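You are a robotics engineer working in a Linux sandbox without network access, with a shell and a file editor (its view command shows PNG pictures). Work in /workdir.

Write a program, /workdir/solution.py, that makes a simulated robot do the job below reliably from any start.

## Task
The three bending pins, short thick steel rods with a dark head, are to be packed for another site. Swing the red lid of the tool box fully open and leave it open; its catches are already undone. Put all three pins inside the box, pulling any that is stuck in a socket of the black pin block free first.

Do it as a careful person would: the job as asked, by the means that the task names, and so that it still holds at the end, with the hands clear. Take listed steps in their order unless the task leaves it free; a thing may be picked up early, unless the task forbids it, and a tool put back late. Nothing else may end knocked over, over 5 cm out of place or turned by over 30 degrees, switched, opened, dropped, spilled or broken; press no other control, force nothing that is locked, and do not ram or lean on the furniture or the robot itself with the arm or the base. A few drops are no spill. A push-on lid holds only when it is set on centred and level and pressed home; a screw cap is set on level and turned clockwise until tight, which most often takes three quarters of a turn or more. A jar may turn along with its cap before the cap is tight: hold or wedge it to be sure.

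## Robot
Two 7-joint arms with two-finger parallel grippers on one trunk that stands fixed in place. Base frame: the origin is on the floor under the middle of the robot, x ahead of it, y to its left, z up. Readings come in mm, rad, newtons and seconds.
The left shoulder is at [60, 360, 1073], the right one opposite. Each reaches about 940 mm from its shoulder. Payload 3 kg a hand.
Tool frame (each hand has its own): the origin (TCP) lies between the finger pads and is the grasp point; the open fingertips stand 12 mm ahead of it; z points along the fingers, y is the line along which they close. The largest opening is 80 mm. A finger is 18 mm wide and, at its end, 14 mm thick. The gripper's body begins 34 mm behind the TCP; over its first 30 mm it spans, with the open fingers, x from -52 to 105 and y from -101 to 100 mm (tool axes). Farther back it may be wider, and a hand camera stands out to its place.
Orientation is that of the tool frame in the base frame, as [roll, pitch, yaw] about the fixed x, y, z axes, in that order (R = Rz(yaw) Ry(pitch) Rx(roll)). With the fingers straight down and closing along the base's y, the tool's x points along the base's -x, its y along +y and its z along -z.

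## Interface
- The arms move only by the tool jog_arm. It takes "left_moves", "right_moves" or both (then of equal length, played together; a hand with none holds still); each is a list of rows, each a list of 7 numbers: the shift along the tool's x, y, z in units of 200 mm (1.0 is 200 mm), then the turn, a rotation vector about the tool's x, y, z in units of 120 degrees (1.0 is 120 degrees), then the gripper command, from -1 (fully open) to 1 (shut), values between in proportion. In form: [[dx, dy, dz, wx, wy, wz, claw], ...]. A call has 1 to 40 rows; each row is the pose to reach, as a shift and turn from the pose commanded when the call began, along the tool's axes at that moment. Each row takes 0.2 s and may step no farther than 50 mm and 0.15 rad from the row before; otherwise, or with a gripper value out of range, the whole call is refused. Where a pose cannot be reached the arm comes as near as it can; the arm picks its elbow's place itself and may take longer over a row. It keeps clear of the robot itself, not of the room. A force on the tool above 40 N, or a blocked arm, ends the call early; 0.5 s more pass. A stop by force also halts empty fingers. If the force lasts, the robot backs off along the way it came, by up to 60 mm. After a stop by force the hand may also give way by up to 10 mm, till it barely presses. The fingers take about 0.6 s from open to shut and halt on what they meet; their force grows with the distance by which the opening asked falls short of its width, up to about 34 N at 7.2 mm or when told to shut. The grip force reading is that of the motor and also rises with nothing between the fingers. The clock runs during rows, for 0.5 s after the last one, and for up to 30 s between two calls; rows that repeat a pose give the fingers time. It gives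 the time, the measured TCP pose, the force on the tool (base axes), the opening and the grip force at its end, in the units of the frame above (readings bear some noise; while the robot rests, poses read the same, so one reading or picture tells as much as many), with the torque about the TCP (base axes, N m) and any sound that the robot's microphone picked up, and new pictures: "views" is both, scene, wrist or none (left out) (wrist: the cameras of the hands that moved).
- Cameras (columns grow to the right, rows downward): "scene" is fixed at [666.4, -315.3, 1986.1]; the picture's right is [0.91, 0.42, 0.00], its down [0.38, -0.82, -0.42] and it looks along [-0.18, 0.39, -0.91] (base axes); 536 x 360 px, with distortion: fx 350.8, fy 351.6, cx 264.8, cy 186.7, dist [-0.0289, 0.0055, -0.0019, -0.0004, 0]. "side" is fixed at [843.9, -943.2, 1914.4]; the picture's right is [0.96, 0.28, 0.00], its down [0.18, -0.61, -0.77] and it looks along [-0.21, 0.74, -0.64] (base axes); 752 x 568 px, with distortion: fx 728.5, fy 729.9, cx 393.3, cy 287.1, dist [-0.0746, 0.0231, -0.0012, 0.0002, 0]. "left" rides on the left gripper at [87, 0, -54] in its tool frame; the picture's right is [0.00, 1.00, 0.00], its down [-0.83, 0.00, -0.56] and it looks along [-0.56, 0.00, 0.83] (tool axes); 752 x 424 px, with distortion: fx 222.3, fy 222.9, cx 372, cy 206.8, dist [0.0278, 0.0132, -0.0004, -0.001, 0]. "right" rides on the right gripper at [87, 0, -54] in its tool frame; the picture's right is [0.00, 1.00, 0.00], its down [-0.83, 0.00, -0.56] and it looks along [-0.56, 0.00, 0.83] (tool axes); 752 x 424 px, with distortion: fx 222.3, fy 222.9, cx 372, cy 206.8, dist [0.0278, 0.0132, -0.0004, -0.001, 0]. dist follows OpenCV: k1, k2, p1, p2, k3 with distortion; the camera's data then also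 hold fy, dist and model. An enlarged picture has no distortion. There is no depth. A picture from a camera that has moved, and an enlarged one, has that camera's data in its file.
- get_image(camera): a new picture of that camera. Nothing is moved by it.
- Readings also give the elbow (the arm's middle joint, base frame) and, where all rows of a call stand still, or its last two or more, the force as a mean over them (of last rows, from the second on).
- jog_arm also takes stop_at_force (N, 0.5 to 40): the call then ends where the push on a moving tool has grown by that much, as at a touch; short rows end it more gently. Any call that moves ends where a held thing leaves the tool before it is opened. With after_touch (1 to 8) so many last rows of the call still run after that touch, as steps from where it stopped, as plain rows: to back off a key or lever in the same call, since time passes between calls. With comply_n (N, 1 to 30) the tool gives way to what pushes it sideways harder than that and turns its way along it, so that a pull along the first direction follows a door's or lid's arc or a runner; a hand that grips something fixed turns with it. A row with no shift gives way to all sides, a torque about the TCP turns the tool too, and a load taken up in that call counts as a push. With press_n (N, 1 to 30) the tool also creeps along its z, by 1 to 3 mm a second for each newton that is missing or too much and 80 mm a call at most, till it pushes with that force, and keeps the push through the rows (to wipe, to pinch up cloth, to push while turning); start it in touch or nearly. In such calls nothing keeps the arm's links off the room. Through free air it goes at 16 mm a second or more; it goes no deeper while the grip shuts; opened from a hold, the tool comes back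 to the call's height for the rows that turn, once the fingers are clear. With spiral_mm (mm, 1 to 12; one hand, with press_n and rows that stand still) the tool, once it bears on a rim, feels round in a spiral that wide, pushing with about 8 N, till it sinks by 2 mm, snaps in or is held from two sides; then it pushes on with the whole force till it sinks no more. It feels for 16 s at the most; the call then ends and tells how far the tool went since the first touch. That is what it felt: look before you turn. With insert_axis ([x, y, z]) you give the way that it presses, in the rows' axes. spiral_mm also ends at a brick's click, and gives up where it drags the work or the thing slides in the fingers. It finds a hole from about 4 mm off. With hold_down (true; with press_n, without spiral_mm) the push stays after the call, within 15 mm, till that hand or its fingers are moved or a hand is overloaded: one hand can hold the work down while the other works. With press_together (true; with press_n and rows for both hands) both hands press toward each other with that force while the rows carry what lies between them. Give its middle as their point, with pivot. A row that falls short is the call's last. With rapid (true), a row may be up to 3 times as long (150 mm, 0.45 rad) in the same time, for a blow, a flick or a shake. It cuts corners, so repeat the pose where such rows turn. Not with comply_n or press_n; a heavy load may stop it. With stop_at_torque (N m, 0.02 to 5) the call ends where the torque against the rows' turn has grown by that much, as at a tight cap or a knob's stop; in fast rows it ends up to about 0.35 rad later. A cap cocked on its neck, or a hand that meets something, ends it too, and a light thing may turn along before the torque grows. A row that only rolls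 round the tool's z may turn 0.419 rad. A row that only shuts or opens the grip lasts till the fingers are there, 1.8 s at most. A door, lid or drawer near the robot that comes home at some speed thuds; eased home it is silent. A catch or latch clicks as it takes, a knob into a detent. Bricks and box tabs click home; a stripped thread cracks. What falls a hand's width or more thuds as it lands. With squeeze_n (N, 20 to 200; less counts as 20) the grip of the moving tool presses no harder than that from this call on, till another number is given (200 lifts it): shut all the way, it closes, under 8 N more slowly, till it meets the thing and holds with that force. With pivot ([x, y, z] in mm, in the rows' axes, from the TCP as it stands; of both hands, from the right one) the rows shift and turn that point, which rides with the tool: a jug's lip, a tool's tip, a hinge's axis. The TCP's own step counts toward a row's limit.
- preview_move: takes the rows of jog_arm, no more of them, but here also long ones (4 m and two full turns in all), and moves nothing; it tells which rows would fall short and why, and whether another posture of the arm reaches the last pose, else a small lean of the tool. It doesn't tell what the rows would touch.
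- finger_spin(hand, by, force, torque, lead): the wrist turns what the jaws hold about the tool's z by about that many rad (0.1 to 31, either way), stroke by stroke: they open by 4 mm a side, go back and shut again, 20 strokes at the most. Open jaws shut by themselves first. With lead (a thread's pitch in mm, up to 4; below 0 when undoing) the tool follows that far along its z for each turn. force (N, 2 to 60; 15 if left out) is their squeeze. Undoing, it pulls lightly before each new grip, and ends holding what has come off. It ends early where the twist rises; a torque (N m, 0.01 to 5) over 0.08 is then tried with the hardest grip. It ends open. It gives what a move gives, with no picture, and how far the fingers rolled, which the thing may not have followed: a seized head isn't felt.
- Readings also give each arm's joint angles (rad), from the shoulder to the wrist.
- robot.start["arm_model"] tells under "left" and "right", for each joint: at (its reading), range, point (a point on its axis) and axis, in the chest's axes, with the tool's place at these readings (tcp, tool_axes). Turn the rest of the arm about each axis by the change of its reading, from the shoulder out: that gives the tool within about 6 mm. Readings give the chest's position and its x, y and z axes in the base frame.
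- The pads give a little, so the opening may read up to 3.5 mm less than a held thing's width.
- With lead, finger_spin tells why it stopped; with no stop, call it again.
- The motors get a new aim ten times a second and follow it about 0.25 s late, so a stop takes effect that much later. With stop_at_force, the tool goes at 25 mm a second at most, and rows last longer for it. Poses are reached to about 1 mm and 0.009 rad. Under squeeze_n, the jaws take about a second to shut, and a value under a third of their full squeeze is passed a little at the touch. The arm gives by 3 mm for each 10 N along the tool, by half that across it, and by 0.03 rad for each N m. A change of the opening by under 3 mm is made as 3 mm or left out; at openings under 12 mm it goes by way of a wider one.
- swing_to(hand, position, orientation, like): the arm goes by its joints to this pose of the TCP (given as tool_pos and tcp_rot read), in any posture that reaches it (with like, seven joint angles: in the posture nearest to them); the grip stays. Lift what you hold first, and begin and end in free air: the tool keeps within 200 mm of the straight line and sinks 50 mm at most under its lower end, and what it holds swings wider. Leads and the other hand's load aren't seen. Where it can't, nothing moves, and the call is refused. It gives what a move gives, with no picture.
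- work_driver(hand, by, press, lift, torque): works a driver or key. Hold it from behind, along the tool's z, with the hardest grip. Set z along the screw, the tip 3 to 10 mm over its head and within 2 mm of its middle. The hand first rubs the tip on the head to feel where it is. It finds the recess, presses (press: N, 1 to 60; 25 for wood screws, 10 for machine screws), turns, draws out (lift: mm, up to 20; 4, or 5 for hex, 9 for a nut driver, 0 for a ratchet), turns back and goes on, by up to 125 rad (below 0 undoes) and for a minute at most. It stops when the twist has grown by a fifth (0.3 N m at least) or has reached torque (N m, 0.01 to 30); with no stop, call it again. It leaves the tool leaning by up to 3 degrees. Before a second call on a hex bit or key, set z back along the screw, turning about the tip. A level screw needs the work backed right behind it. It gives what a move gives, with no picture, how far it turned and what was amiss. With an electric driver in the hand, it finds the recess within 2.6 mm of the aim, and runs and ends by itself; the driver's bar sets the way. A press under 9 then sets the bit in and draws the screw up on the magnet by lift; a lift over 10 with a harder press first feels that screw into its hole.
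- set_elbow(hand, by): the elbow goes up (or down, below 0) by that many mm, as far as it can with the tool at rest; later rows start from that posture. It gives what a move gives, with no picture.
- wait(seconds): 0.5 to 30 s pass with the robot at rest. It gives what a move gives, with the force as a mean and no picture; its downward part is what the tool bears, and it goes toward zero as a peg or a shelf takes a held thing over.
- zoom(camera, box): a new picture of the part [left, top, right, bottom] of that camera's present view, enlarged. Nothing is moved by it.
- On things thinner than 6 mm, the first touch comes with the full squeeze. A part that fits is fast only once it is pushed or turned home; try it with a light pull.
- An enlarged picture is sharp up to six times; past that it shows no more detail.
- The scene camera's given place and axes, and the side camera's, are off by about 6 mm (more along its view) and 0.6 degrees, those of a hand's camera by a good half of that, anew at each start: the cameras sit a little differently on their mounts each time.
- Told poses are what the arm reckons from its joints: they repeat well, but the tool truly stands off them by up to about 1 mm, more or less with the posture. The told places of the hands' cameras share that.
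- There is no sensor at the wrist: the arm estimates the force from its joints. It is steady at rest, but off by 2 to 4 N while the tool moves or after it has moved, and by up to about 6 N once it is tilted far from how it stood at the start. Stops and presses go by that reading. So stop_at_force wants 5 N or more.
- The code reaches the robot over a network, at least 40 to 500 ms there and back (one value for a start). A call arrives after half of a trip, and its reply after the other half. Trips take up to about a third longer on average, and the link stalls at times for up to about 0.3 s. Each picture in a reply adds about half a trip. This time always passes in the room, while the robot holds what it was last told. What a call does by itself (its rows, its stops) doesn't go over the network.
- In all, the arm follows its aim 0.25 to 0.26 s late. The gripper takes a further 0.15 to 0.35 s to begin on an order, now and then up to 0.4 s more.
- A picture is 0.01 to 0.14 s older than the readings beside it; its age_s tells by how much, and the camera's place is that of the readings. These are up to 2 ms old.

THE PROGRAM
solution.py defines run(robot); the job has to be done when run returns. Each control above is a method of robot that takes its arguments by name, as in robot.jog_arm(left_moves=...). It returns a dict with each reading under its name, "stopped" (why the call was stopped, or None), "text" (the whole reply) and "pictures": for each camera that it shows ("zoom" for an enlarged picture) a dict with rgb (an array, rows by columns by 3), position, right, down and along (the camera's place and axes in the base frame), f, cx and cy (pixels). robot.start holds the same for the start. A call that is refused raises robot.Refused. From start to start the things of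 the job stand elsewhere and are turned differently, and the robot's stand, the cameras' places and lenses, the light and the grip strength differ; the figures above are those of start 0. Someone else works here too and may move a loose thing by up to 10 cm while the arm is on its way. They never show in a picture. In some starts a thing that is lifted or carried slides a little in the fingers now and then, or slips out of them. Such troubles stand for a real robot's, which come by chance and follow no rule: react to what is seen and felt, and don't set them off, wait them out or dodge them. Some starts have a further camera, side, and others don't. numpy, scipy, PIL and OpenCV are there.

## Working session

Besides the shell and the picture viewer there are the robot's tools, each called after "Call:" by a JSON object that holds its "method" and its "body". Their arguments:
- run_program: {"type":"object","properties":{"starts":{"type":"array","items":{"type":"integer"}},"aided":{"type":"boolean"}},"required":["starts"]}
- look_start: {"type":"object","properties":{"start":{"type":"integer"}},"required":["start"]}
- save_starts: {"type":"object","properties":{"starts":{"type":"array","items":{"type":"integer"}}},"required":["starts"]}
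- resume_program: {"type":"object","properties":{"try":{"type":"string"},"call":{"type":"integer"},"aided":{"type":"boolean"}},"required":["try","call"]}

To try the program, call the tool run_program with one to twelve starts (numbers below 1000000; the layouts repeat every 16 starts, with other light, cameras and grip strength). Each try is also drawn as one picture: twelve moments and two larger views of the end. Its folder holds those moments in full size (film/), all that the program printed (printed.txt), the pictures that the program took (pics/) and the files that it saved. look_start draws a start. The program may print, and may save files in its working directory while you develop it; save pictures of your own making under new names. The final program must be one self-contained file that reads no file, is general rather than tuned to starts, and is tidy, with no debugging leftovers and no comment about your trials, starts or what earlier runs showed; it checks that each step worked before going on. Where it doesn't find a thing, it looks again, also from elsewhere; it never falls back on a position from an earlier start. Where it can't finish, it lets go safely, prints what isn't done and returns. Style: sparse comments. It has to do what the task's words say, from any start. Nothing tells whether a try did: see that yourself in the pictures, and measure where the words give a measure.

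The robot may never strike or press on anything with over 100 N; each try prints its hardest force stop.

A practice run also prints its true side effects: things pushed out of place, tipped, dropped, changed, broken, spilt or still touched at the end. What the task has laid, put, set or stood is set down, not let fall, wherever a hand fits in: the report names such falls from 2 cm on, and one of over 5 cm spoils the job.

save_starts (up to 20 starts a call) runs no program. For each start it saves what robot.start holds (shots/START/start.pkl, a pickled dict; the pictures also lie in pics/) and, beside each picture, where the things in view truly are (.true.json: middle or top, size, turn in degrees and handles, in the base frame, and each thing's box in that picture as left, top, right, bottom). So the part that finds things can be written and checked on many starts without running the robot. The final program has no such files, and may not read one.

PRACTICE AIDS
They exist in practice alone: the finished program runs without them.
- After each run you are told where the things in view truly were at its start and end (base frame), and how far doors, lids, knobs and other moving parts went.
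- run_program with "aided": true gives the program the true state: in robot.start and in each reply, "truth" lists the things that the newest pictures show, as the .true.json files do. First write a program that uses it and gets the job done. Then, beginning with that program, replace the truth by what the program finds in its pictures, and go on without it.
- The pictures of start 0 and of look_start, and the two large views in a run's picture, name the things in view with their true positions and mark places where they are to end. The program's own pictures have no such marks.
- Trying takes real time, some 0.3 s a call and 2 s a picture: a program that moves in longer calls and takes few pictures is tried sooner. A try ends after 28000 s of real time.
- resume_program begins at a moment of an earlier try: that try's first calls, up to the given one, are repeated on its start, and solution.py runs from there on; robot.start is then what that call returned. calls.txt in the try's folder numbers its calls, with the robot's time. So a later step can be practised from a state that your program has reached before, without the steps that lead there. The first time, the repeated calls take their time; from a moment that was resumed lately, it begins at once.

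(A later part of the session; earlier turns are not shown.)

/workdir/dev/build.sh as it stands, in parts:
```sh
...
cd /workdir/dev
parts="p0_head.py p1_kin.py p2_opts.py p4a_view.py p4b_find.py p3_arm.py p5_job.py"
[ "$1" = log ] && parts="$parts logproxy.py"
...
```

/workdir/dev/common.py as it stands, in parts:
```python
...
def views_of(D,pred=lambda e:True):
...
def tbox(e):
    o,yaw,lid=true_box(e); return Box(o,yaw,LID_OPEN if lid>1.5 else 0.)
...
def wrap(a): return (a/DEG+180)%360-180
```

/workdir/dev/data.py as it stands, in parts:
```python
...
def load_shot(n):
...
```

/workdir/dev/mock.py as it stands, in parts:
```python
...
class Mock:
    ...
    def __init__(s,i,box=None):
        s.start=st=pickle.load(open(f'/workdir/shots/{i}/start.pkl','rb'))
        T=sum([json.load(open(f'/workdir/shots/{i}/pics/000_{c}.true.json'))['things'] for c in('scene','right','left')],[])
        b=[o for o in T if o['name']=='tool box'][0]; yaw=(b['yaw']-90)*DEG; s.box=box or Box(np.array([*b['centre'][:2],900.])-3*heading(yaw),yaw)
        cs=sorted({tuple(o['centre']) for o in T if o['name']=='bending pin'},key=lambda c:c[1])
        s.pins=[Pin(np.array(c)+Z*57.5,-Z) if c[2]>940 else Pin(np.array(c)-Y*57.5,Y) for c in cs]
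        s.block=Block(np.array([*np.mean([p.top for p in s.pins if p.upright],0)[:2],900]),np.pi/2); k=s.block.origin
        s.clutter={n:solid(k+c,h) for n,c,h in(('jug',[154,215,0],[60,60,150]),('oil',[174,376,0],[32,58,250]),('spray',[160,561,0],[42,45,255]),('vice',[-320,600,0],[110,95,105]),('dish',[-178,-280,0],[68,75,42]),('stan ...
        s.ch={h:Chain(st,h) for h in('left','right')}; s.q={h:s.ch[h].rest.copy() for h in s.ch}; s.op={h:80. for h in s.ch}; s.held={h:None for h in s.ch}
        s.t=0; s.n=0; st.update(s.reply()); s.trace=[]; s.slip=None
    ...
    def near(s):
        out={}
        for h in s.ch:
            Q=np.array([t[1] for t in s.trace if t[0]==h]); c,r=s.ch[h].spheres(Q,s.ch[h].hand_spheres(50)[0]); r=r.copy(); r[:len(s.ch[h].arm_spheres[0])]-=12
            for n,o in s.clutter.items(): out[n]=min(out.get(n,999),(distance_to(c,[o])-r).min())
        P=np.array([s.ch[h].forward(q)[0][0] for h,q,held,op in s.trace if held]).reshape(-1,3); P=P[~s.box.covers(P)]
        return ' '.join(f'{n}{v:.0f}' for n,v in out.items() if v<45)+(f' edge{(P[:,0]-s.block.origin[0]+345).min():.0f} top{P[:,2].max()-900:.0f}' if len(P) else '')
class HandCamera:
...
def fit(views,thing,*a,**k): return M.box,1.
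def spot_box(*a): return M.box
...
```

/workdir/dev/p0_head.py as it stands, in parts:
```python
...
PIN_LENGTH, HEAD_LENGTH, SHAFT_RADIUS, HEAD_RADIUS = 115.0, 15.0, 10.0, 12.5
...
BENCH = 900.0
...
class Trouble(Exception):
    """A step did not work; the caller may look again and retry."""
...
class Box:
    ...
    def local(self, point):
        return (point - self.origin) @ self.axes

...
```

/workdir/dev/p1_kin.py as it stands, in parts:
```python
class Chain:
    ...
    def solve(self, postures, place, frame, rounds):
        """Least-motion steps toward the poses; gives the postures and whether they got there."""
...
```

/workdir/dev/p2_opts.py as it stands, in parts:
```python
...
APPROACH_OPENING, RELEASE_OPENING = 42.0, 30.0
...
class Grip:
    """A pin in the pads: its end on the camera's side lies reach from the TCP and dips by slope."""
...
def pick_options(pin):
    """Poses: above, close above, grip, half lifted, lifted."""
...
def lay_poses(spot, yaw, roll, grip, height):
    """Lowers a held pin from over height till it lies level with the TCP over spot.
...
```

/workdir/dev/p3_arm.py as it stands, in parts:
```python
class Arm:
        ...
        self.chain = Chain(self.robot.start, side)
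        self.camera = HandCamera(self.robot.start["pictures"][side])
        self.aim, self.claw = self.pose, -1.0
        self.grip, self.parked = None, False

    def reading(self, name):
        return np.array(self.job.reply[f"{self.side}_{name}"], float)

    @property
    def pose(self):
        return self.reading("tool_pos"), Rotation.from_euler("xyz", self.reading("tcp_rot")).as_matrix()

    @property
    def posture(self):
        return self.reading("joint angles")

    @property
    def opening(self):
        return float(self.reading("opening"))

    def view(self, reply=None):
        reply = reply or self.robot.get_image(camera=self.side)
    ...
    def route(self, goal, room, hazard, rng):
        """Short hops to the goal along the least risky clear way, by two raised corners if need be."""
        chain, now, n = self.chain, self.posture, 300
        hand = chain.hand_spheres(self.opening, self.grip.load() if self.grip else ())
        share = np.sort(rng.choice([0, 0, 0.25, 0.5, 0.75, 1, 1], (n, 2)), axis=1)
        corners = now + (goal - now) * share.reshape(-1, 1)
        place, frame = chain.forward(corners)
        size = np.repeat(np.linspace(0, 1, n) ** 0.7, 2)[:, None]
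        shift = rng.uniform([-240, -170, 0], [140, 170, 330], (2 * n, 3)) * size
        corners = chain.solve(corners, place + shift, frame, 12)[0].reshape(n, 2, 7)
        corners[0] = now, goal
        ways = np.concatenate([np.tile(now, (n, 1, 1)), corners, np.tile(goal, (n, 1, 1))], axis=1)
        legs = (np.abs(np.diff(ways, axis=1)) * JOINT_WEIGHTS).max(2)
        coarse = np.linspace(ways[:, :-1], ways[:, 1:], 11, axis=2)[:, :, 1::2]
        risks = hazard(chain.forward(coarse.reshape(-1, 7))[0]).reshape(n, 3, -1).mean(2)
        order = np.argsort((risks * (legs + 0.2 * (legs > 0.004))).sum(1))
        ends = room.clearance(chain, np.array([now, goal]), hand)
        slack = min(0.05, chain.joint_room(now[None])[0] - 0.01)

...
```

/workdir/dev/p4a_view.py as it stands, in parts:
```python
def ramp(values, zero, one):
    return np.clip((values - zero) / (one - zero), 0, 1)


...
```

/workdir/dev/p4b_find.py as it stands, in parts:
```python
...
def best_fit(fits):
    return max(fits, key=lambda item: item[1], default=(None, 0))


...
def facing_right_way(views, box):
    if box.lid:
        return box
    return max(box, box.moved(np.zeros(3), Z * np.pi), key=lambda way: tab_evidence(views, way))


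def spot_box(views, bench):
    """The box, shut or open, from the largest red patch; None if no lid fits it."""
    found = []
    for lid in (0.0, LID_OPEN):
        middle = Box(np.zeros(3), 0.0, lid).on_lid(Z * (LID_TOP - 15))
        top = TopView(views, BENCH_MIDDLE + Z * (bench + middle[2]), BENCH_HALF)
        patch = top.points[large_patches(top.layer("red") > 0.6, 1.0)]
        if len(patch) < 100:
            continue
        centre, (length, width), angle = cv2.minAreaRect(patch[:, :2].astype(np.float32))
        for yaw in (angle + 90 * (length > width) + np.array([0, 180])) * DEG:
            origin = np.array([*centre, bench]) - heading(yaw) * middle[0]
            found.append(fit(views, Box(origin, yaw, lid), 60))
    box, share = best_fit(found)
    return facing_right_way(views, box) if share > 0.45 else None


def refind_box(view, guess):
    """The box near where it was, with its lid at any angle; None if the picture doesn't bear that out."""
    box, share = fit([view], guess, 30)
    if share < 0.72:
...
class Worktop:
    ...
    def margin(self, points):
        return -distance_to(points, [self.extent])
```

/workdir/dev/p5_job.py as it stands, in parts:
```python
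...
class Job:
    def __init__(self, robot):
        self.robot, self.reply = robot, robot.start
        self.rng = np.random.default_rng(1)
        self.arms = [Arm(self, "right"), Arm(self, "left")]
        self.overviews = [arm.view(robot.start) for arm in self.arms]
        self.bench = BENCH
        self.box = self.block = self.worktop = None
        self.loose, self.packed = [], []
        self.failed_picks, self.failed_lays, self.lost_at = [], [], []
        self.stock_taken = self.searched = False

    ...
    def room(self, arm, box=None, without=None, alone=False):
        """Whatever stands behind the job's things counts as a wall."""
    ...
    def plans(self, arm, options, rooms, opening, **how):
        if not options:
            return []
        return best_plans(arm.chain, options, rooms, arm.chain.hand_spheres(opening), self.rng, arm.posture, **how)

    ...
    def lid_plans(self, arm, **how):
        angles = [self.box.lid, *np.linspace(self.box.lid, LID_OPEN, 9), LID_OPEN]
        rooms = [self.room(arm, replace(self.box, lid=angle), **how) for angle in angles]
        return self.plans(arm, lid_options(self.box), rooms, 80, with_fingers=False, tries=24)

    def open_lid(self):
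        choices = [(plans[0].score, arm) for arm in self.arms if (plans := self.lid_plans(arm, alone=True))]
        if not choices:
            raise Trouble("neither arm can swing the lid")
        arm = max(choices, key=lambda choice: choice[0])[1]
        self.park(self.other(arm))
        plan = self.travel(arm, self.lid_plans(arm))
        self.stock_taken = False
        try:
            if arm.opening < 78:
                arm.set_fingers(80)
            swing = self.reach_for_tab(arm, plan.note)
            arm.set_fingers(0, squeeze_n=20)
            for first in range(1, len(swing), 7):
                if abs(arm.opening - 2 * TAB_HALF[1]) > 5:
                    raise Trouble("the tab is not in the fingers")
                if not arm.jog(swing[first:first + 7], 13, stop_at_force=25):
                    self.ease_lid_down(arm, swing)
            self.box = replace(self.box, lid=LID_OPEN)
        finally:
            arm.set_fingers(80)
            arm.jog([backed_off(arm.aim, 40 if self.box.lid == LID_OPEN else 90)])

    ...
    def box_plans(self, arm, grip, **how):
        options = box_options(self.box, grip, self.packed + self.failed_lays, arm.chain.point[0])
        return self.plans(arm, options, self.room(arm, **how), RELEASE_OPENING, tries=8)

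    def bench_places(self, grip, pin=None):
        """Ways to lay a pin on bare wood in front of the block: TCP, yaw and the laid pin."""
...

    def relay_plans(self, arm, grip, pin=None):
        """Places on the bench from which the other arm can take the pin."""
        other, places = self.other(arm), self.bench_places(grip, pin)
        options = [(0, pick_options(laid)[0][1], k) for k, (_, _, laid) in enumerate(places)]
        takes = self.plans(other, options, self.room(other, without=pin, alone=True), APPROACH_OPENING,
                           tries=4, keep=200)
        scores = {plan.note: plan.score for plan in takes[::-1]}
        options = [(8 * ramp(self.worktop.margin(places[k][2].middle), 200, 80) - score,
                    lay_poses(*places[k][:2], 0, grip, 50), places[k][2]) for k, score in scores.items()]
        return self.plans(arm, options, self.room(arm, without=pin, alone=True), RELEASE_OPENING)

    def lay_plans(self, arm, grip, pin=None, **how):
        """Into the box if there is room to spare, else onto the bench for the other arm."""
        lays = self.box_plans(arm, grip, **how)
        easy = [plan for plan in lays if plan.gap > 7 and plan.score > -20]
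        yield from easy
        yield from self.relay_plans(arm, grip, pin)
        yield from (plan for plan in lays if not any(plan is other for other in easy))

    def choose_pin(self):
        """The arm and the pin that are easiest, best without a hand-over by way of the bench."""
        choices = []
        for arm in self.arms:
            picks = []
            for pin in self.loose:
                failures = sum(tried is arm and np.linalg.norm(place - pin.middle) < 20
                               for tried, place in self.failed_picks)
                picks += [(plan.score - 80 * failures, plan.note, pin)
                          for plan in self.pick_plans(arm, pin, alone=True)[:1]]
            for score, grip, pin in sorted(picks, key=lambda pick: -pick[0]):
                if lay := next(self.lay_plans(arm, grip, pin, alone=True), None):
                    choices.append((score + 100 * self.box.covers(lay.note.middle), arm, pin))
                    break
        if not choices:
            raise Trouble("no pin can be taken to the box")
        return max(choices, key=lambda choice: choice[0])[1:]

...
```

```bash
cd /workdir/dev; python3 - <<'EOF'
p='p3_arm.py'; s=open(p).read()
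s=s.replace('''        shift = rng.uniform([-240, -170, 0], [140, 170, 330], (2 * n, 3)) * size
        corners = chain.solve(corners, place + shift, frame, 12)[0].reshape(n, 2, 7)
''','''        place += rng.uniform([-240, -170, 0], [140, 170, 330], (2 * n, 3)) * size
        place[:, 2] = np.maximum(place[:, 2], np.repeat(room.bench + rng.uniform(-300, 480, n), 2))
        corners = chain.solve(corners, place, frame, 12)[0].reshape(n, 2, 7)
''').replace("self.posture, 300","self.posture, 500")
open(p,'w').write(s)
p='p5_job.py'; s=open(p).read()
a=s.index("    def relay_plans"); b=s.index("    def choose_pin")
s=s[:a]+'''    def relay_plans(self, arm, grip, pin=None):
        """Places on the bench from which the arm that best reaches into the box can take the pin."""
        level = Grip(0.0, PIN_LENGTH / 2)
        packer = max(self.arms, key=lambda one: best_score(self.box_plans(one, level, alone=True)))
        places = self.bench_places(grip, pin)
        options = [(0, pick_options(laid)[0][1], k) for k, (_, _, laid) in enumerate(places)]
        takes = self.plans(packer, options, self.room(packer, without=pin, alone=True), APPROACH_OPENING,
                           tries=4, keep=300)
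        scores = {plan.note: plan.score for plan in takes[::-1]}
        options = [(8 * ramp(self.worktop.margin(places[k][2].middle), 200, 80) - score,
                    lay_poses(*places[k][:2], 0, grip, 50), places[k][2]) for k, score in scores.items()]
        return self.plans(arm, options, self.room(arm, without=pin, alone=True), RELEASE_OPENING)

    def lay_plans(self, arm, grip, pin=None, **how):
        """Into the box if there is room to spare, else onto the bench to be gripped anew."""
        lays = self.box_plans(arm, grip, **how)
        yield from (plan for plan in lays if plan.gap > 7)
        yield from self.relay_plans(arm, grip, pin)
        yield from (plan for plan in lays if plan.gap <= 7)

'''+s[b:]
s=s.replace('''        choices = [(plans[0].score, arm) for arm in self.arms if (plans := self.lid_plans(arm, alone=True))]
        if not choices:
            raise Trouble("neither arm can swing the lid")
        arm = max(choices, key=lambda choice: choice[0])[1]
''','''        arm = max(self.arms, key=lambda one: best_score(self.lid_plans(one, alone=True)))
''')
s=s.replace("        self.bench = BENCH\n","")
s=s.replace('''    @property
    def holder(self):''','''    @property
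    def bench(self):
        return self.box.origin[2] if self.box else BENCH

    @property
    def holder(self):''')
open(p,'w').write(s)
p='p1_kin.py'; s=open(p).read()
s=s.rstrip('\n')+'''


def best_score(plans):
    return plans[0].score if plans else -np.inf
'''
open(p,'w').write(s)
p='p4b_find.py'; s=open(p).read()
s=s.replace('''    box, share = best_fit(found)
    return facing_right_way(views, box) if share > 0.45 else None
''','''    box, share = best_fit(found)
    if box and len(views) > 1:
        lifted, better = fit(views, box, 50, (X, Y, Z))
        if abs(lifted.origin[2] - bench) > 10 and better > share + 0.15:
            box, share = lifted, better
    return facing_right_way(views, box) if share > 0.45 else None
''')
open(p,'w').write(s)
p='mock.py'; s=open(p).read()
s=s.replace("('vice',[-320,600,0],[110,95,105])","('vbase',[-310,648,0],[112,93,40]),('vice',[-335,650,0],[85,60,100])")
s=s.replace("""f' edge{(P[:,0]-s.block.origin[0]+345).min():.0f} top""","""f' edge{(P[:,0]-s.block.origin[0]+345).min():.0f}({((P[:,0]-s.block.origin[0]+345)<30).mean():.2f}) top""")
open(p,'w').write(s)
EOF
export OMP_NUM_THREADS=1; (python3 mockrun.py 3 6 7 8 1 > /tmp/a.txt 2>&1 &  python3 mockrun.py 10 13 14 15 5 > /tmp/b.txt 2>&1; wait); cat /tmp/a.txt /tmp/b.txt
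cat > t_h.py <<'EOF'
exec(open('/workdir/dev/common.py').read())
for n in (0,3,6,9,101,108,115,130):
    D=views_of(load_shot(n)); V=[e['view'] for e in D]; b=tbox(D[0]); o=[]
    for h in (900,870,930,850):
        t0=time.time(); f=spot_box(V,float(h)); o.append('None' if f is None else f"{b.local(f.origin).round()} {wrap(f.yaw-b.yaw):.0f} {time.time()-t0:.0f}s")
    print(n,*o)
EOF
python3 t_h.py
```

```text
3 3 276s cpu37 lidl[30 30  1]g14 |l(0,50)g14 box(76)g12 |r(65,87)g14 relay(513,-220)g14 |l(0,60)g14 box(28)g12 |r(65,87)g14 relay(513,-220)g14 |l(0,60)g14 box(-20)g12 # dish22 edge102(0.00) top420
6 3 313s cpu42 lidl[30 15  1]g14 |r(65,87)g14 relay(543,-180)g14 |l(0,60)g14 box(44)g12 |r(0,60)g14 relay(543,-210)g14 |l(0,60)g14 box(-4)g12 |r(65,87)g14 relay(573,-180)g14 |l(0,50)g14 box(-52)g12 # dish21 edge69(0.00) top435
7 3 185s cpu18 lidl[30  0  1]g14 |l(65,87)g14 box(-76)g11 |r(65,87)g14 box(-10)g13 |r(0,60)g14 box(28)g12 # dish12 edge167(0.00) top235
8 3 190s cpu14 lidl[40  0 -1]g14 |r(65,87)g14 box(68)g11 |r(65,87)g14 box(68)g11 |r(0,60)g14 box(20)g12 # vice37 dish12 edge59(0.00) top491
1 3 181s cpu15 lidr[30 30  1]g14 |r(0,60)g14 box(76)g12 |r(65,87)g14 box(20)g11 |r(45,87)g6 box(-46)g8 # dish12 stand36 edge116(0.00) top323
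10 3 211s cpu16 lidl[40  0 -1]g14 |r(65,87)g14 box(66)g13 |l(0,50)g14 box(-4)g12 |r(65,87)g14 box(74)g11 # vice3 dish31 edge-43(0.11) top503
13 3 232s cpu17 lidl[30 45  1]g14 |r(65,87)g14 box(68)g11 |r(0,60)g14 box(20)g12 |r(55,87)g14 relay(533,-220)g14 |r(0,60)g14 box(-36)g8 # dish12 edge64(0.00) top439
14 3 200s cpu22 lidl[30 30  1]g14 |l(65,87)g14 box(76)g11 |l(55,87)g14 box(28)g11 |l(0,50)g14 box(-20)g12 # vbase43 dish31 edge167(0.00) top458
15 3 176s cpu23 lidr[30 30  1]g14 |r(65,87)g14 box(76)g11 |r(0,60)g14 box(28)g12 |r(55,87)g14 box(-20)g11 # dish12 edge116(0.00) top455
5 3 189s cpu15 lidl[30  0  1]g14 |l(65,87)g14 box(-76)g11 |r(65,87)g14 box(-28)g11 |r(0,60)g14 box(20)g12 # dish21 edge167(0.00) top234
0 [ 2. -2.  0.] -0 1s [ 1.  0. -2.] -0 1s [ 1.  0. -2.] -0 1s [ 2. -0. -2.] -0 1s
3 [-2.  3.  0.] -1 1s [-3.  3.  1.] -1 1s [-3.  3.  1.] -1 1s [-3.  3.  1.] -1 1s
6 [-1.  0.  0.] 0 1s [ 0. -3. -3.] 0 1s [ 0. -3. -3.] 0 1s [ 0. -3. -3.] 0 1s
9 [2. 5. 0.] 0 1s [2. 5. 0.] 0 1s None [6. 1. 5.] 0 1s
101 [-0. -3.  0.] -0 1s [ 1. -5.  1.] -0 1s [ 0. -4.  1.] -0 1s [ 1. -4.  1.] -0 1s
108 [6. 1. 0.] 0 1s [ 5. -0. -1.] 0 1s [ 5.  0. -2.] 0 1s None
115 [2. 2. 0.] -0 1s [2. 2. 0.] 0 1s [2. 2. 0.] 0 1s [2. 2. 0.] -0 1s
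130 [ 1. -2.  0.] -0 1s [ 2. -1.  2.] -0 1s [ 2. -1.  2.] -0 1s [ 2. -1.  2.] -0 1s
```

```bash
cd /workdir/dev; ls -la; cat build.sh; wc -l p*.py; cat p0_head.py p1_kin.py
```

```text
total 248
drwxr-xr-x 2 agent agent  4096 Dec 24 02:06 .
drwxr-xr-x 8 agent agent  4096 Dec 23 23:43 ..
-rw-r--r-- 1 agent agent  2806 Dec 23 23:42 base.py
-rwxr-xr-x 1 agent agent   356 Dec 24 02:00 build.sh
-rw-r--r-- 1 agent agent  1749 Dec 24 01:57 common.py
-rw-r--r-- 1 agent agent  2454 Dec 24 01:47 data.py
-rw-r--r-- 1 agent agent   639 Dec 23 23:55 dbg.py
-rw-r--r-- 1 agent agent   860 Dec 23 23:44 geo.py
-rw-r--r-- 1 agent agent  1468 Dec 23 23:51 kin0.py
-rw-r--r-- 1 agent agent  1208 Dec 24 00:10 logproxy.py
-rw-r--r-- 1 agent agent  4515 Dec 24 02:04 mock.py
-rw-r--r-- 1 agent agent  1356 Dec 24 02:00 mockrun.py
-rw-r--r-- 1 agent agent   725 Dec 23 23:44 mont.py
-rw-r--r-- 1 agent agent   415 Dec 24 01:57 onlevel.txt
-rw-r--r-- 1 agent agent  7322 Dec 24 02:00 p0_head.py
-rw-r--r-- 1 agent agent  8211 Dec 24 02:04 p1_kin.py
-rw-r--r-- 1 agent agent  5961 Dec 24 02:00 p2_opts.py
-rw-r--r-- 1 agent agent  5424 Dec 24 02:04 p3_arm.py
-rw-r--r-- 1 agent agent  8139 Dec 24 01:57 p4a_view.py
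-rw-r--r-- 1 agent agent 10246 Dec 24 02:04 p4b_find.py
-rw-r--r-- 1 agent agent 19644 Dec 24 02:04 p5_job.py
-rw-r--r-- 1 agent agent  1117 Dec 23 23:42 probe1.py
-rw-r--r-- 1 agent agent  1712 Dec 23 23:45 probe2.py
-rw-r--r-- 1 agent agent  1318 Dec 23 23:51 probe3.py
-rw-r--r-- 1 agent agent  3860 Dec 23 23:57 probe4.py
-rw-r--r-- 1 agent agent  2524 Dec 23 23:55 reach.py
-rw-r--r-- 1 agent agent  1372 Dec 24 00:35 showlog.py
-rw-r--r-- 1 agent agent  1301 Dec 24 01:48 t_body.py
-rw-r--r-- 1 agent agent   801 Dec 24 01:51 t_clut.py
-rw-r--r-- 1 agent agent  1633 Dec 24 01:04 t_col.py
-rw-r--r-- 1 agent agent  1141 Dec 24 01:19 t_find1.py
-rw-r--r-- 1 agent agent  3260 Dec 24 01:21 t_find2.py
-rw-r--r-- 1 agent agent  1626 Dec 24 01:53 t_find3.py
-rw-r--r-- 1 agent agent  1511 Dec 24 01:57 t_find4.py
-rw-r--r-- 1 agent agent   847 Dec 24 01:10 t_fit1.py
-rw-r--r-- 1 agent agent   325 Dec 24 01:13 t_fit2.py
-rw-r--r-- 1 agent agent   363 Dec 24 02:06 t_h.py
-rw-r--r-- 1 agent agent   694 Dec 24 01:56 t_lay.py
-rw-r--r-- 1 agent agent  1122 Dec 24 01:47 t_lid.py
-rw-r--r-- 1 agent agent   402 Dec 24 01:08 t_off.py
-rw-r--r-- 1 agent agent   730 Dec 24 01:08 t_off2.py
-rw-r--r-- 1 agent agent  1140 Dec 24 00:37 t_pad0.py
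-rw-r--r-- 1 agent agent  1678 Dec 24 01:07 t_pad1.py
-rw-r--r-- 1 agent agent  1840 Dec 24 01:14 t_shape.py
-rw-r--r-- 1 agent agent  2262 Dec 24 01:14 t_shape2.py
-rw-r--r-- 1 agent agent   872 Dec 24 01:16 t_shape3.py
-rw-r--r-- 1 agent agent   308 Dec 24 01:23 t_tab.py
-rw-r--r-- 1 agent agent  2185 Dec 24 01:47 truth_eyes.py
-rw-r--r-- 1 agent agent   862 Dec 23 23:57 util.py
#!/bin/bash
cd /workdir/dev
parts="p0_head.py p1_kin.py p2_opts.py p4a_view.py p4b_find.py p3_arm.py p5_job.py"
[ "$1" = log ] && parts="$parts logproxy.py"
python3 - $parts <<'PY'
import sys,ast
s='\n\n\n'.join(open(f).read().strip('\n') for f in sys.argv[1:])+'\n'
ast.parse(s); open('/workdir/solution.py','w').write(s); print(s.count('\n'),'lines')
PY
  216 p0_head.py
  156 p1_kin.py
  139 p2_opts.py
  112 p3_arm.py
  162 p4a_view.py
  216 p4b_find.py
  417 p5_job.py
   23 probe1.py
   34 probe2.py
   20 probe3.py
   52 probe4.py
 1547 total
"""Opens the tool box by the tab of its lid and lays the three bending pins inside.

Lengths are in mm and angles in rad, in the robot's base frame unless said otherwise.
"""
from dataclasses import dataclass, replace

import cv2
import numpy as np
from scipy import ndimage, optimize
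from scipy.spatial.transform import Rotation

X, Y, Z = np.eye(3)
DEG = np.pi / 180

# Tool box, in its own frame: x to the front, y along the hinge, z up from the bench.
BOX_HALF = (103.0, 198.5)
WALL, FLOOR, RIM, LID_TOP, HANDLE_TOP = 4.0, 4.0, 124.0, 176.0, 210.0
HINGE = np.array([-105.5, 0.0, RIM])
TAB = np.array([113.0, 0.0, 130.0])
TAB_HALF = np.array([7.5, 35.0, 5.0])
LID_OPEN = 105 * DEG

# Pins and pin block.
PINS = 3
PIN_LENGTH, HEAD_LENGTH, SHAFT_RADIUS, HEAD_RADIUS = 115.0, 15.0, 10.0, 12.5
BLOCK_HALF = (74.0, 25.0)
BLOCK_PLATE, SOCKET_TOP, SOCKET_PITCH, SOCKET_RADIUS = 8.0, 45.0, 50.0, 17.5

FINGERTIP = 12.0
CAMERA = np.array([87.0, 0.0, -54.0])
PAD_EDGE = np.array([(9.5, 4, 9.4), (9.5, 9, 9.4), (9.5, 9, -4.6), (-9.5, 9, -4.6), (-9.5, 4, -4.6)])
BENCH = 900.0
WANTED_GAP = 14.0
JOINT_WEIGHTS = np.array([1, 1, 1, 1, 0.7, 0.7, 0.4])


class Trouble(Exception):
    """A step did not work; the caller may look again and retry."""


def unit(v):
    v = np.asarray(v, float)
    return v / np.linalg.norm(v, axis=-1, keepdims=True)


def turn(axis, angle):
    return Rotation.from_rotvec(np.asarray(axis, float) * angle).as_matrix()


def heading(angle):
    return np.array([np.cos(angle), np.sin(angle), 0.0])


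def hand_frame(yaw, pitch=0.0, roll=0.0):
    """Fingers down, camera side toward yaw; pitch raises the camera side."""
    x = heading(yaw)
    return np.column_stack([x, np.cross(-Z, x), -Z]) @ turn(X, roll) @ turn(Y, pitch)


def blend(a, b, t):
    spin = Rotation.from_matrix(a[1].T @ b[1]).as_rotvec()
    return a[0] + (b[0] - a[0]) * t, a[1] @ turn(spin, t)


def solid(centre, half, axes=np.eye(3)):
    return np.asarray(centre, float), axes, np.asarray(half, float)


def distance_to(points, solids):
    nearest = np.full(points.shape[:-1], np.inf)
    for centre, axes, half in solids:
        q = np.abs((points - centre) @ axes) - half
        outside = np.sqrt((np.maximum(q, 0) ** 2).sum(-1))
        nearest = np.minimum(nearest, outside + np.minimum(q.max(-1), 0))
    return nearest


def slab(half_x, half_y, radius, height):
    """Points round a level rectangle with rounded corners."""
    return np.array([[(half_x - radius) * a, (half_y - radius) * b, height] + heading(angle) * [a, b, 0] * radius
                     for a in (-1, 1) for b in (-1, 1) for angle in np.linspace(0, np.pi / 2, 4)])


def rod(start, end, radius):
    """Points round the two ends of a cylinder."""
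    way = unit(end - start)
    side = unit(np.cross(way, X if abs(way[2]) > 0.8 else Z))
    angles = np.linspace(0, 2 * np.pi, 16, endpoint=False)[:, None]
    ring = radius * (side * np.cos(angles) + np.cross(way, side) * np.sin(angles))
    return np.vstack([start + ring, end + ring])


BODY_SHAPE = np.vstack([slab(*BOX_HALF, 15, z) for z in (0, RIM)])
LID_SHAPE = np.vstack([slab(104.5, 199.5, 15, RIM), slab(104.5, 199.5, 15, LID_TOP - 5),
                       slab(100, 196, 11, LID_TOP + 1)])
TAB_SHAPE = TAB + np.vstack([slab(*TAB_HALF[:2], 2, z * TAB_HALF[2]) for z in (-1, 1)])


@dataclass
class Box:
    origin: np.ndarray
    yaw: float
    lid: float = 0.0

    @property
    def axes(self):
        return turn(Z, self.yaw)

    @property
    def lid_axes(self):
        return self.axes @ turn(Y, -self.lid)

    def on_body(self, local):
        return self.origin + np.asarray(local, float) @ self.axes.T

    def on_lid(self, local):
        return self.on_body(HINGE) + (np.asarray(local, float) - HINGE) @ self.lid_axes.T

    def local(self, point):
        return (point - self.origin) @ self.axes

    @property
    def middle(self):
        return self.origin

    def moved(self, shift, spin):
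        return Box(self.origin + shift, self.yaw + spin[2], self.lid)

    def edges(self, view):
        yield "red", view.outline(self.on_lid(LID_SHAPE), 10)
        if self.lid:
            yield "dark", view.outline(self.on_body(BODY_SHAPE), 10)
        else:  # seen at a low angle, the lid's sides mirror the bench and don't look red
            yield "red", view.outline(self.on_lid(LID_SHAPE[LID_SHAPE[:, 2] > RIM + 10]), 10)
        yield "red", view.outline(self.on_lid(TAB_SHAPE), 2.5)

    def covers(self, points):
        return (np.abs(self.local(points)[..., :2]) < BOX_HALF).all(-1)

    def screens(self):
        return self.solids() + [solid(self.on_body(Z * RIM / 2), [*BOX_HALF, RIM / 2], self.axes)]

    def solids(self):
        a, b = BOX_HALF
        body = []
        for s in (-1, 1):
            body += [([s * (a - WALL / 2), 0, RIM / 2], [WALL / 2, b, RIM / 2]),
                     ([0, s * (b - WALL / 2), RIM / 2], [a, WALL / 2, RIM / 2]),
                     ([a + 25, s * 112, 86], [25, 22, 14])]
        lid = [([0, 0, (RIM + LID_TOP) / 2], [a + 1.5, b + 1, (LID_TOP - RIM) / 2]),
               ([0, 0, (LID_TOP + HANDLE_TOP) / 2], [10, 76, (HANDLE_TOP - LID_TOP) / 2])]
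        if self.lid > LID_OPEN - 5 * DEG:
            lid.append((TAB, [TAB_HALF[0], 135, TAB_HALF[2]]))
        return ([solid(self.on_body(c), h, self.axes) for c, h in body]
                + [solid(self.on_lid(c), h, self.lid_axes) for c, h in lid])


@dataclass
class Pin:
    top: np.ndarray
    way: np.ndarray

    def at(self, length):
        return self.top + self.way * length

    @property
    def middle(self):
        return self.at(PIN_LENGTH / 2)

    @property
    def upright(self):
        return self.way[2] < -0.8

    def moved(self, shift, spin):
        way = turn(spin, 1) @ self.way
        return Pin(self.middle + shift - way * PIN_LENGTH / 2, way)

    def edges(self, view):
        yield "dark", view.outline(rod(self.top, self.at(HEAD_LENGTH), HEAD_RADIUS - 1), 2)
        if self.upright:
            yield "dark", view.outline(rod(self.at(78), self.at(PIN_LENGTH), SOCKET_RADIUS), 4)
        else:
            # The shaft's flanks mirror the wood, so only a narrower band looks like steel.
            yield "not wood", view.outline(rod(self.at(HEAD_LENGTH), self.at(PIN_LENGTH - 1), 7), 3)

    def solids(self):
        side = unit(np.cross(self.way, X if self.upright else Z))
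        axes = np.column_stack([self.way, side, np.cross(self.way, side)])
        return [solid(self.middle, [PIN_LENGTH / 2, HEAD_RADIUS, HEAD_RADIUS], axes)]


@dataclass
class Block:
    origin: np.ndarray
    yaw: float

    @property
    def middle(self):
        return self.origin

    def moved(self, shift, spin):
        return Block(self.origin + shift, self.yaw + spin[2])

    def edges(self, view):
        plate = np.vstack([slab(*BLOCK_HALF, 1, z) for z in (0, BLOCK_PLATE)])
        yield "dark", view.outline(self.origin + plate @ turn(Z, self.yaw).T, 4)
        for socket in self.sockets():
            yield "dark", view.outline(rod(socket + Z * BLOCK_PLATE, socket + Z * SOCKET_TOP, SOCKET_RADIUS), 4)

    def sockets(self):
        return [self.origin + heading(self.yaw) * SOCKET_PITCH * k for k in (-1, 0, 1)]

    def solids(self):
        return [solid(self.origin, [*BLOCK_HALF, SOCKET_TOP], turn(Z, self.yaw))]


class Chain:
    """Kinematics of one arm, for many postures at once, and its shape as spheres."""

    def __init__(self, start, side):
        model = start["arm_model"][side]
        chest = np.array(start["chest axes"]).T
        place = np.array(start["chest position"])
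        self.mirror = 1 if side == "right" else -1
        self.rest = np.array(model["at"])
        self.low, self.high = np.array(model["range"]).T
        self.point = np.array(model["point"]) @ chest.T + place
        self.axis = unit(model["axis"]) @ chest.T
        self.tcp = chest @ model["tcp"] + place
        self.tool = Rotation.from_matrix(chest @ np.array(model["tool_axes"]).T).as_matrix()
        self.cross = np.array([np.cross(np.eye(3), a) for a in self.axis])
        self.arm_spheres = self._arm_spheres()

    def _arm_spheres(self):
        shoulder, _, upper, elbow, wrist = self.point[:5]
        forearm = self.axis[4] * np.sign(self.axis[4] @ (elbow - wrist))
        inner = self.axis[5] * self.mirror
        spheres = [(2, shoulder + (upper - shoulder) * t, 62) for t in (0.3, 0.55, 0.8)]
        spheres += [(3, elbow + self.axis[3] * s, 62) for s in (-50, 0, 50)]
        spheres += [(4, wrist + forearm * t, 58) for t in (0, 160, 210, 260, 310)]
        spheres += [(4, wrist + forearm * t + inner * s, r)
                    for t, s, r in ((0, 50, 55), (0, 88, 45), (50, 90, 42), (100, 85, 42), (150, 55, 48))]
        spheres += [(5, self.tcp - self.tool[:, 2] * t, r) for t, r in ((165, 46), (205, 52), (245, 46))]
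        return [np.array(column) for column in zip(*spheres)]

    def hand_spheres(self, opening, load=()):
        """Rows of x, y, z, radius in the tool frame; the fingers and the load come last."""
        body = [(0, y, -54, 21) for y in np.linspace(-81, 81, 10)]
        body += [(0, y, -84, 25) for y in np.linspace(-77, 77, 7)]
        body += [(0, 0, -120, 45), (-34, 0, -56, 20), (-34, 0, -86, 20), (93, 0, -62, 21), (62, 0, -82, 12)]
        body += [(t, -t * self.mirror, -120, r) for t, r in ((30, 34), (55, 28))]
        ends = [(0, s * (opening / 2 + y), z, r)
                for s in (-1, 1) for y, z, r in ((6, 3, 9), (9, -10, 10), (14, -24, 12))]
        return np.array(body + ends + list(load), float), len(body)

    def links(self, postures):
        angle = (postures - self.rest)[..., None, None]
        R = np.eye(3) + np.sin(angle) * self.cross + (1 - np.cos(angle)) * (self.cross @ self.cross)
        t = self.point - (R @ self.point[:, :, None])[..., 0]
        for i in range(1, 7):
            t[:, i] = t[:, i - 1] + (R[:, i - 1] @ t[:, i, :, None])[..., 0]
            R[:, i] = R[:, i - 1] @ R[:, i]
        return R, t

    def forward(self, postures):
        R, t = self.links(np.atleast_2d(postures))
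        return R[:, 6] @ self.tcp + t[:, 6], R[:, 6] @ self.tool

    def solve(self, postures, place, frame, rounds):
        """Least-motion steps toward the poses; gives the postures and whether they got there."""
        for _ in range(rounds):
            R, t = self.links(postures)
            tcp = R[:, 6] @ self.tcp + t[:, 6]
            D = frame @ (R[:, 6] @ self.tool).transpose(0, 2, 1)
            spin = (D[:, [2, 0, 1], [1, 2, 0]] - D[:, [1, 2, 0], [2, 0, 1]]) / 2
            angle = np.arctan2(np.linalg.norm(spin, axis=1), (np.trace(D, axis1=1, axis2=2) - 1) / 2)
            error = np.hstack([(place - tcp) / 300, unit(spin + 1e-12) * angle[:, None]])
            axis = (R @ self.axis[:, :, None])[..., 0]
            lever = tcp[:, None] - (R @ self.point[:, :, None])[..., 0] - t
            J = np.concatenate([np.cross(axis, lever) / 300, axis], 2)
            step = (J @ np.linalg.solve(J.transpose(0, 2, 1) @ J + 1e-3 * np.eye(6), error[..., None]))[..., 0]
            step /= np.maximum(1, np.abs(step).max(1, keepdims=True) / 0.5)
            postures = np.clip(postures + step, self.low, self.high)
        return postures, np.linalg.norm(error, axis=1) < 4e-3

    def seeds(self, place, frame, rng):
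        """Varied elbow-up postures that point the arm and the hand roughly the right way."""
        n = len(place)
        offset = place - self.point[0]
        bearing = np.arctan2(offset[:, 1], offset[:, 0]) * self.mirror
        swivel = rng.uniform(-1.5, 1.5, n)
        postures = np.column_stack([bearing - 0.8 * swivel, rng.uniform(0.1, 0.8, n), swivel, rng.uniform(1.1, 2, n),
                                    -0.5 * swivel, rng.uniform(1, 1.8, n), np.zeros(n)])
        side = np.einsum("nij,ni->nj", self.forward(postures)[1], frame[:, :, 0])
        middle = (self.low[6] + self.high[6]) / 2 + rng.uniform(-0.7, 0.7, n)
        twist = np.arctan2(side[:, 1], side[:, 0]) * self.mirror
        postures[:, 6] = (twist - middle + np.pi) % (2 * np.pi) - np.pi + middle
        return np.clip(postures, self.low, self.high)

    def joint_room(self, postures):
        room = np.minimum(postures - self.low, self.high - postures).min(1)
        return np.minimum(room, postures[:, 3] - 0.55)  # the arm is straight near 0.47

    def spheres(self, postures, hand):
        R, t = self.links(postures)
        link, centre, radius = self.arm_spheres
        arm = (R[:, link] @ centre[:, :, None])[..., 0] + t[:, link]
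        tool = (hand[:, :3] @ self.tool.T + self.tcp) @ R[:, 6].transpose(0, 2, 1) + t[:, 6, None]
        return np.concatenate([arm, tool], 1), np.concatenate([radius + 12, hand[:, 3]])


@dataclass
class Room:
    """What one arm has to keep clear of. The fingers and their load may come down to the bench."""
    bench: float
    solids: list
    other_arm: tuple

    def clearance(self, chain, postures, hand, with_fingers=True):
        shape, n_body = hand
        centres, radii = chain.spheres(postures, shape if with_fingers else shape[:n_body])
        gaps = distance_to(centres, self.solids) - radii
        n = len(chain.arm_spheres[0]) + n_body
        gaps[:, :n] = np.minimum(gaps[:, :n], centres[:, :n, 2] - radii[:n] - self.bench - FLOOR)
        others, other_radii = self.other_arm
        square = (centres ** 2).sum(-1)[..., None] - 2 * centres @ others.T + (others ** 2).sum(-1)
        apart = (np.sqrt(np.maximum(square, 0)) - other_radii).min(-1) - radii - 20
        return np.minimum(gaps, apart).min(1)


@dataclass
class Plan:
    score: float
    gap: float
    poses: list
    postures: np.ndarray
    note: object


def best_plans(chain, options, rooms, hand, rng, now, with_fingers=True, tries=12, keep=8):
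    """Ranks options (cost, poses, note), each followed from several first postures."""
    steps = len(options[0][1])
    rooms = rooms if isinstance(rooms, list) else [rooms] * steps
    places = np.array([[p for p, _ in poses] for _, poses, _ in options])
    frames = np.array([[R for _, R in poses] for _, poses, _ in options])
    which = np.repeat(np.arange(len(options)), tries)
    postures = chain.seeds(places[which, 0], frames[which, 0], rng)
    postures[::tries] = now
    path = np.zeros((len(which), 0, 7))
    gap = np.full(len(which), WANTED_GAP)
    slack = np.full(len(which), 0.3)
    for k in range(steps):
        postures, reached = chain.solve(postures, places[which, k], frames[which, k], 5 if k else 18)
        slack = np.minimum(slack, chain.joint_room(postures))
        good = reached & (slack > 0.08)
        if good.any():
            gap[good] = np.minimum(gap[good], rooms[k].clearance(chain, postures[good], hand, with_fingers))
        good &= gap > 1
        path = np.concatenate([path, postures[:, None]], 1)[good]
        which, postures, gap, slack = which[good], postures[good], gap[good], slack[good]
        if not good.any():
            return []
    cost = np.array([option[0] for option in options])[which]
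    elbow = chain.spheres(path[:, 0], hand[0])[0][:, 4, 2] - chain.point[0, 2]
    score = (25 * np.sqrt(gap / WANTED_GAP) + 30 * slack - cost - np.abs(path[:, 0] - now).sum(1) * 0.6
             - np.abs(path[:, :, 2]).max(1) * 2 - np.maximum(0, 170 - elbow) * 0.1)
    return [Plan(score[i], gap[i], options[which[i]][1], path[i], options[which[i]][2])
            for i in np.argsort(-score)[:keep]]


def best_score(plans):
    return plans[0].score if plans else -np.inf
```

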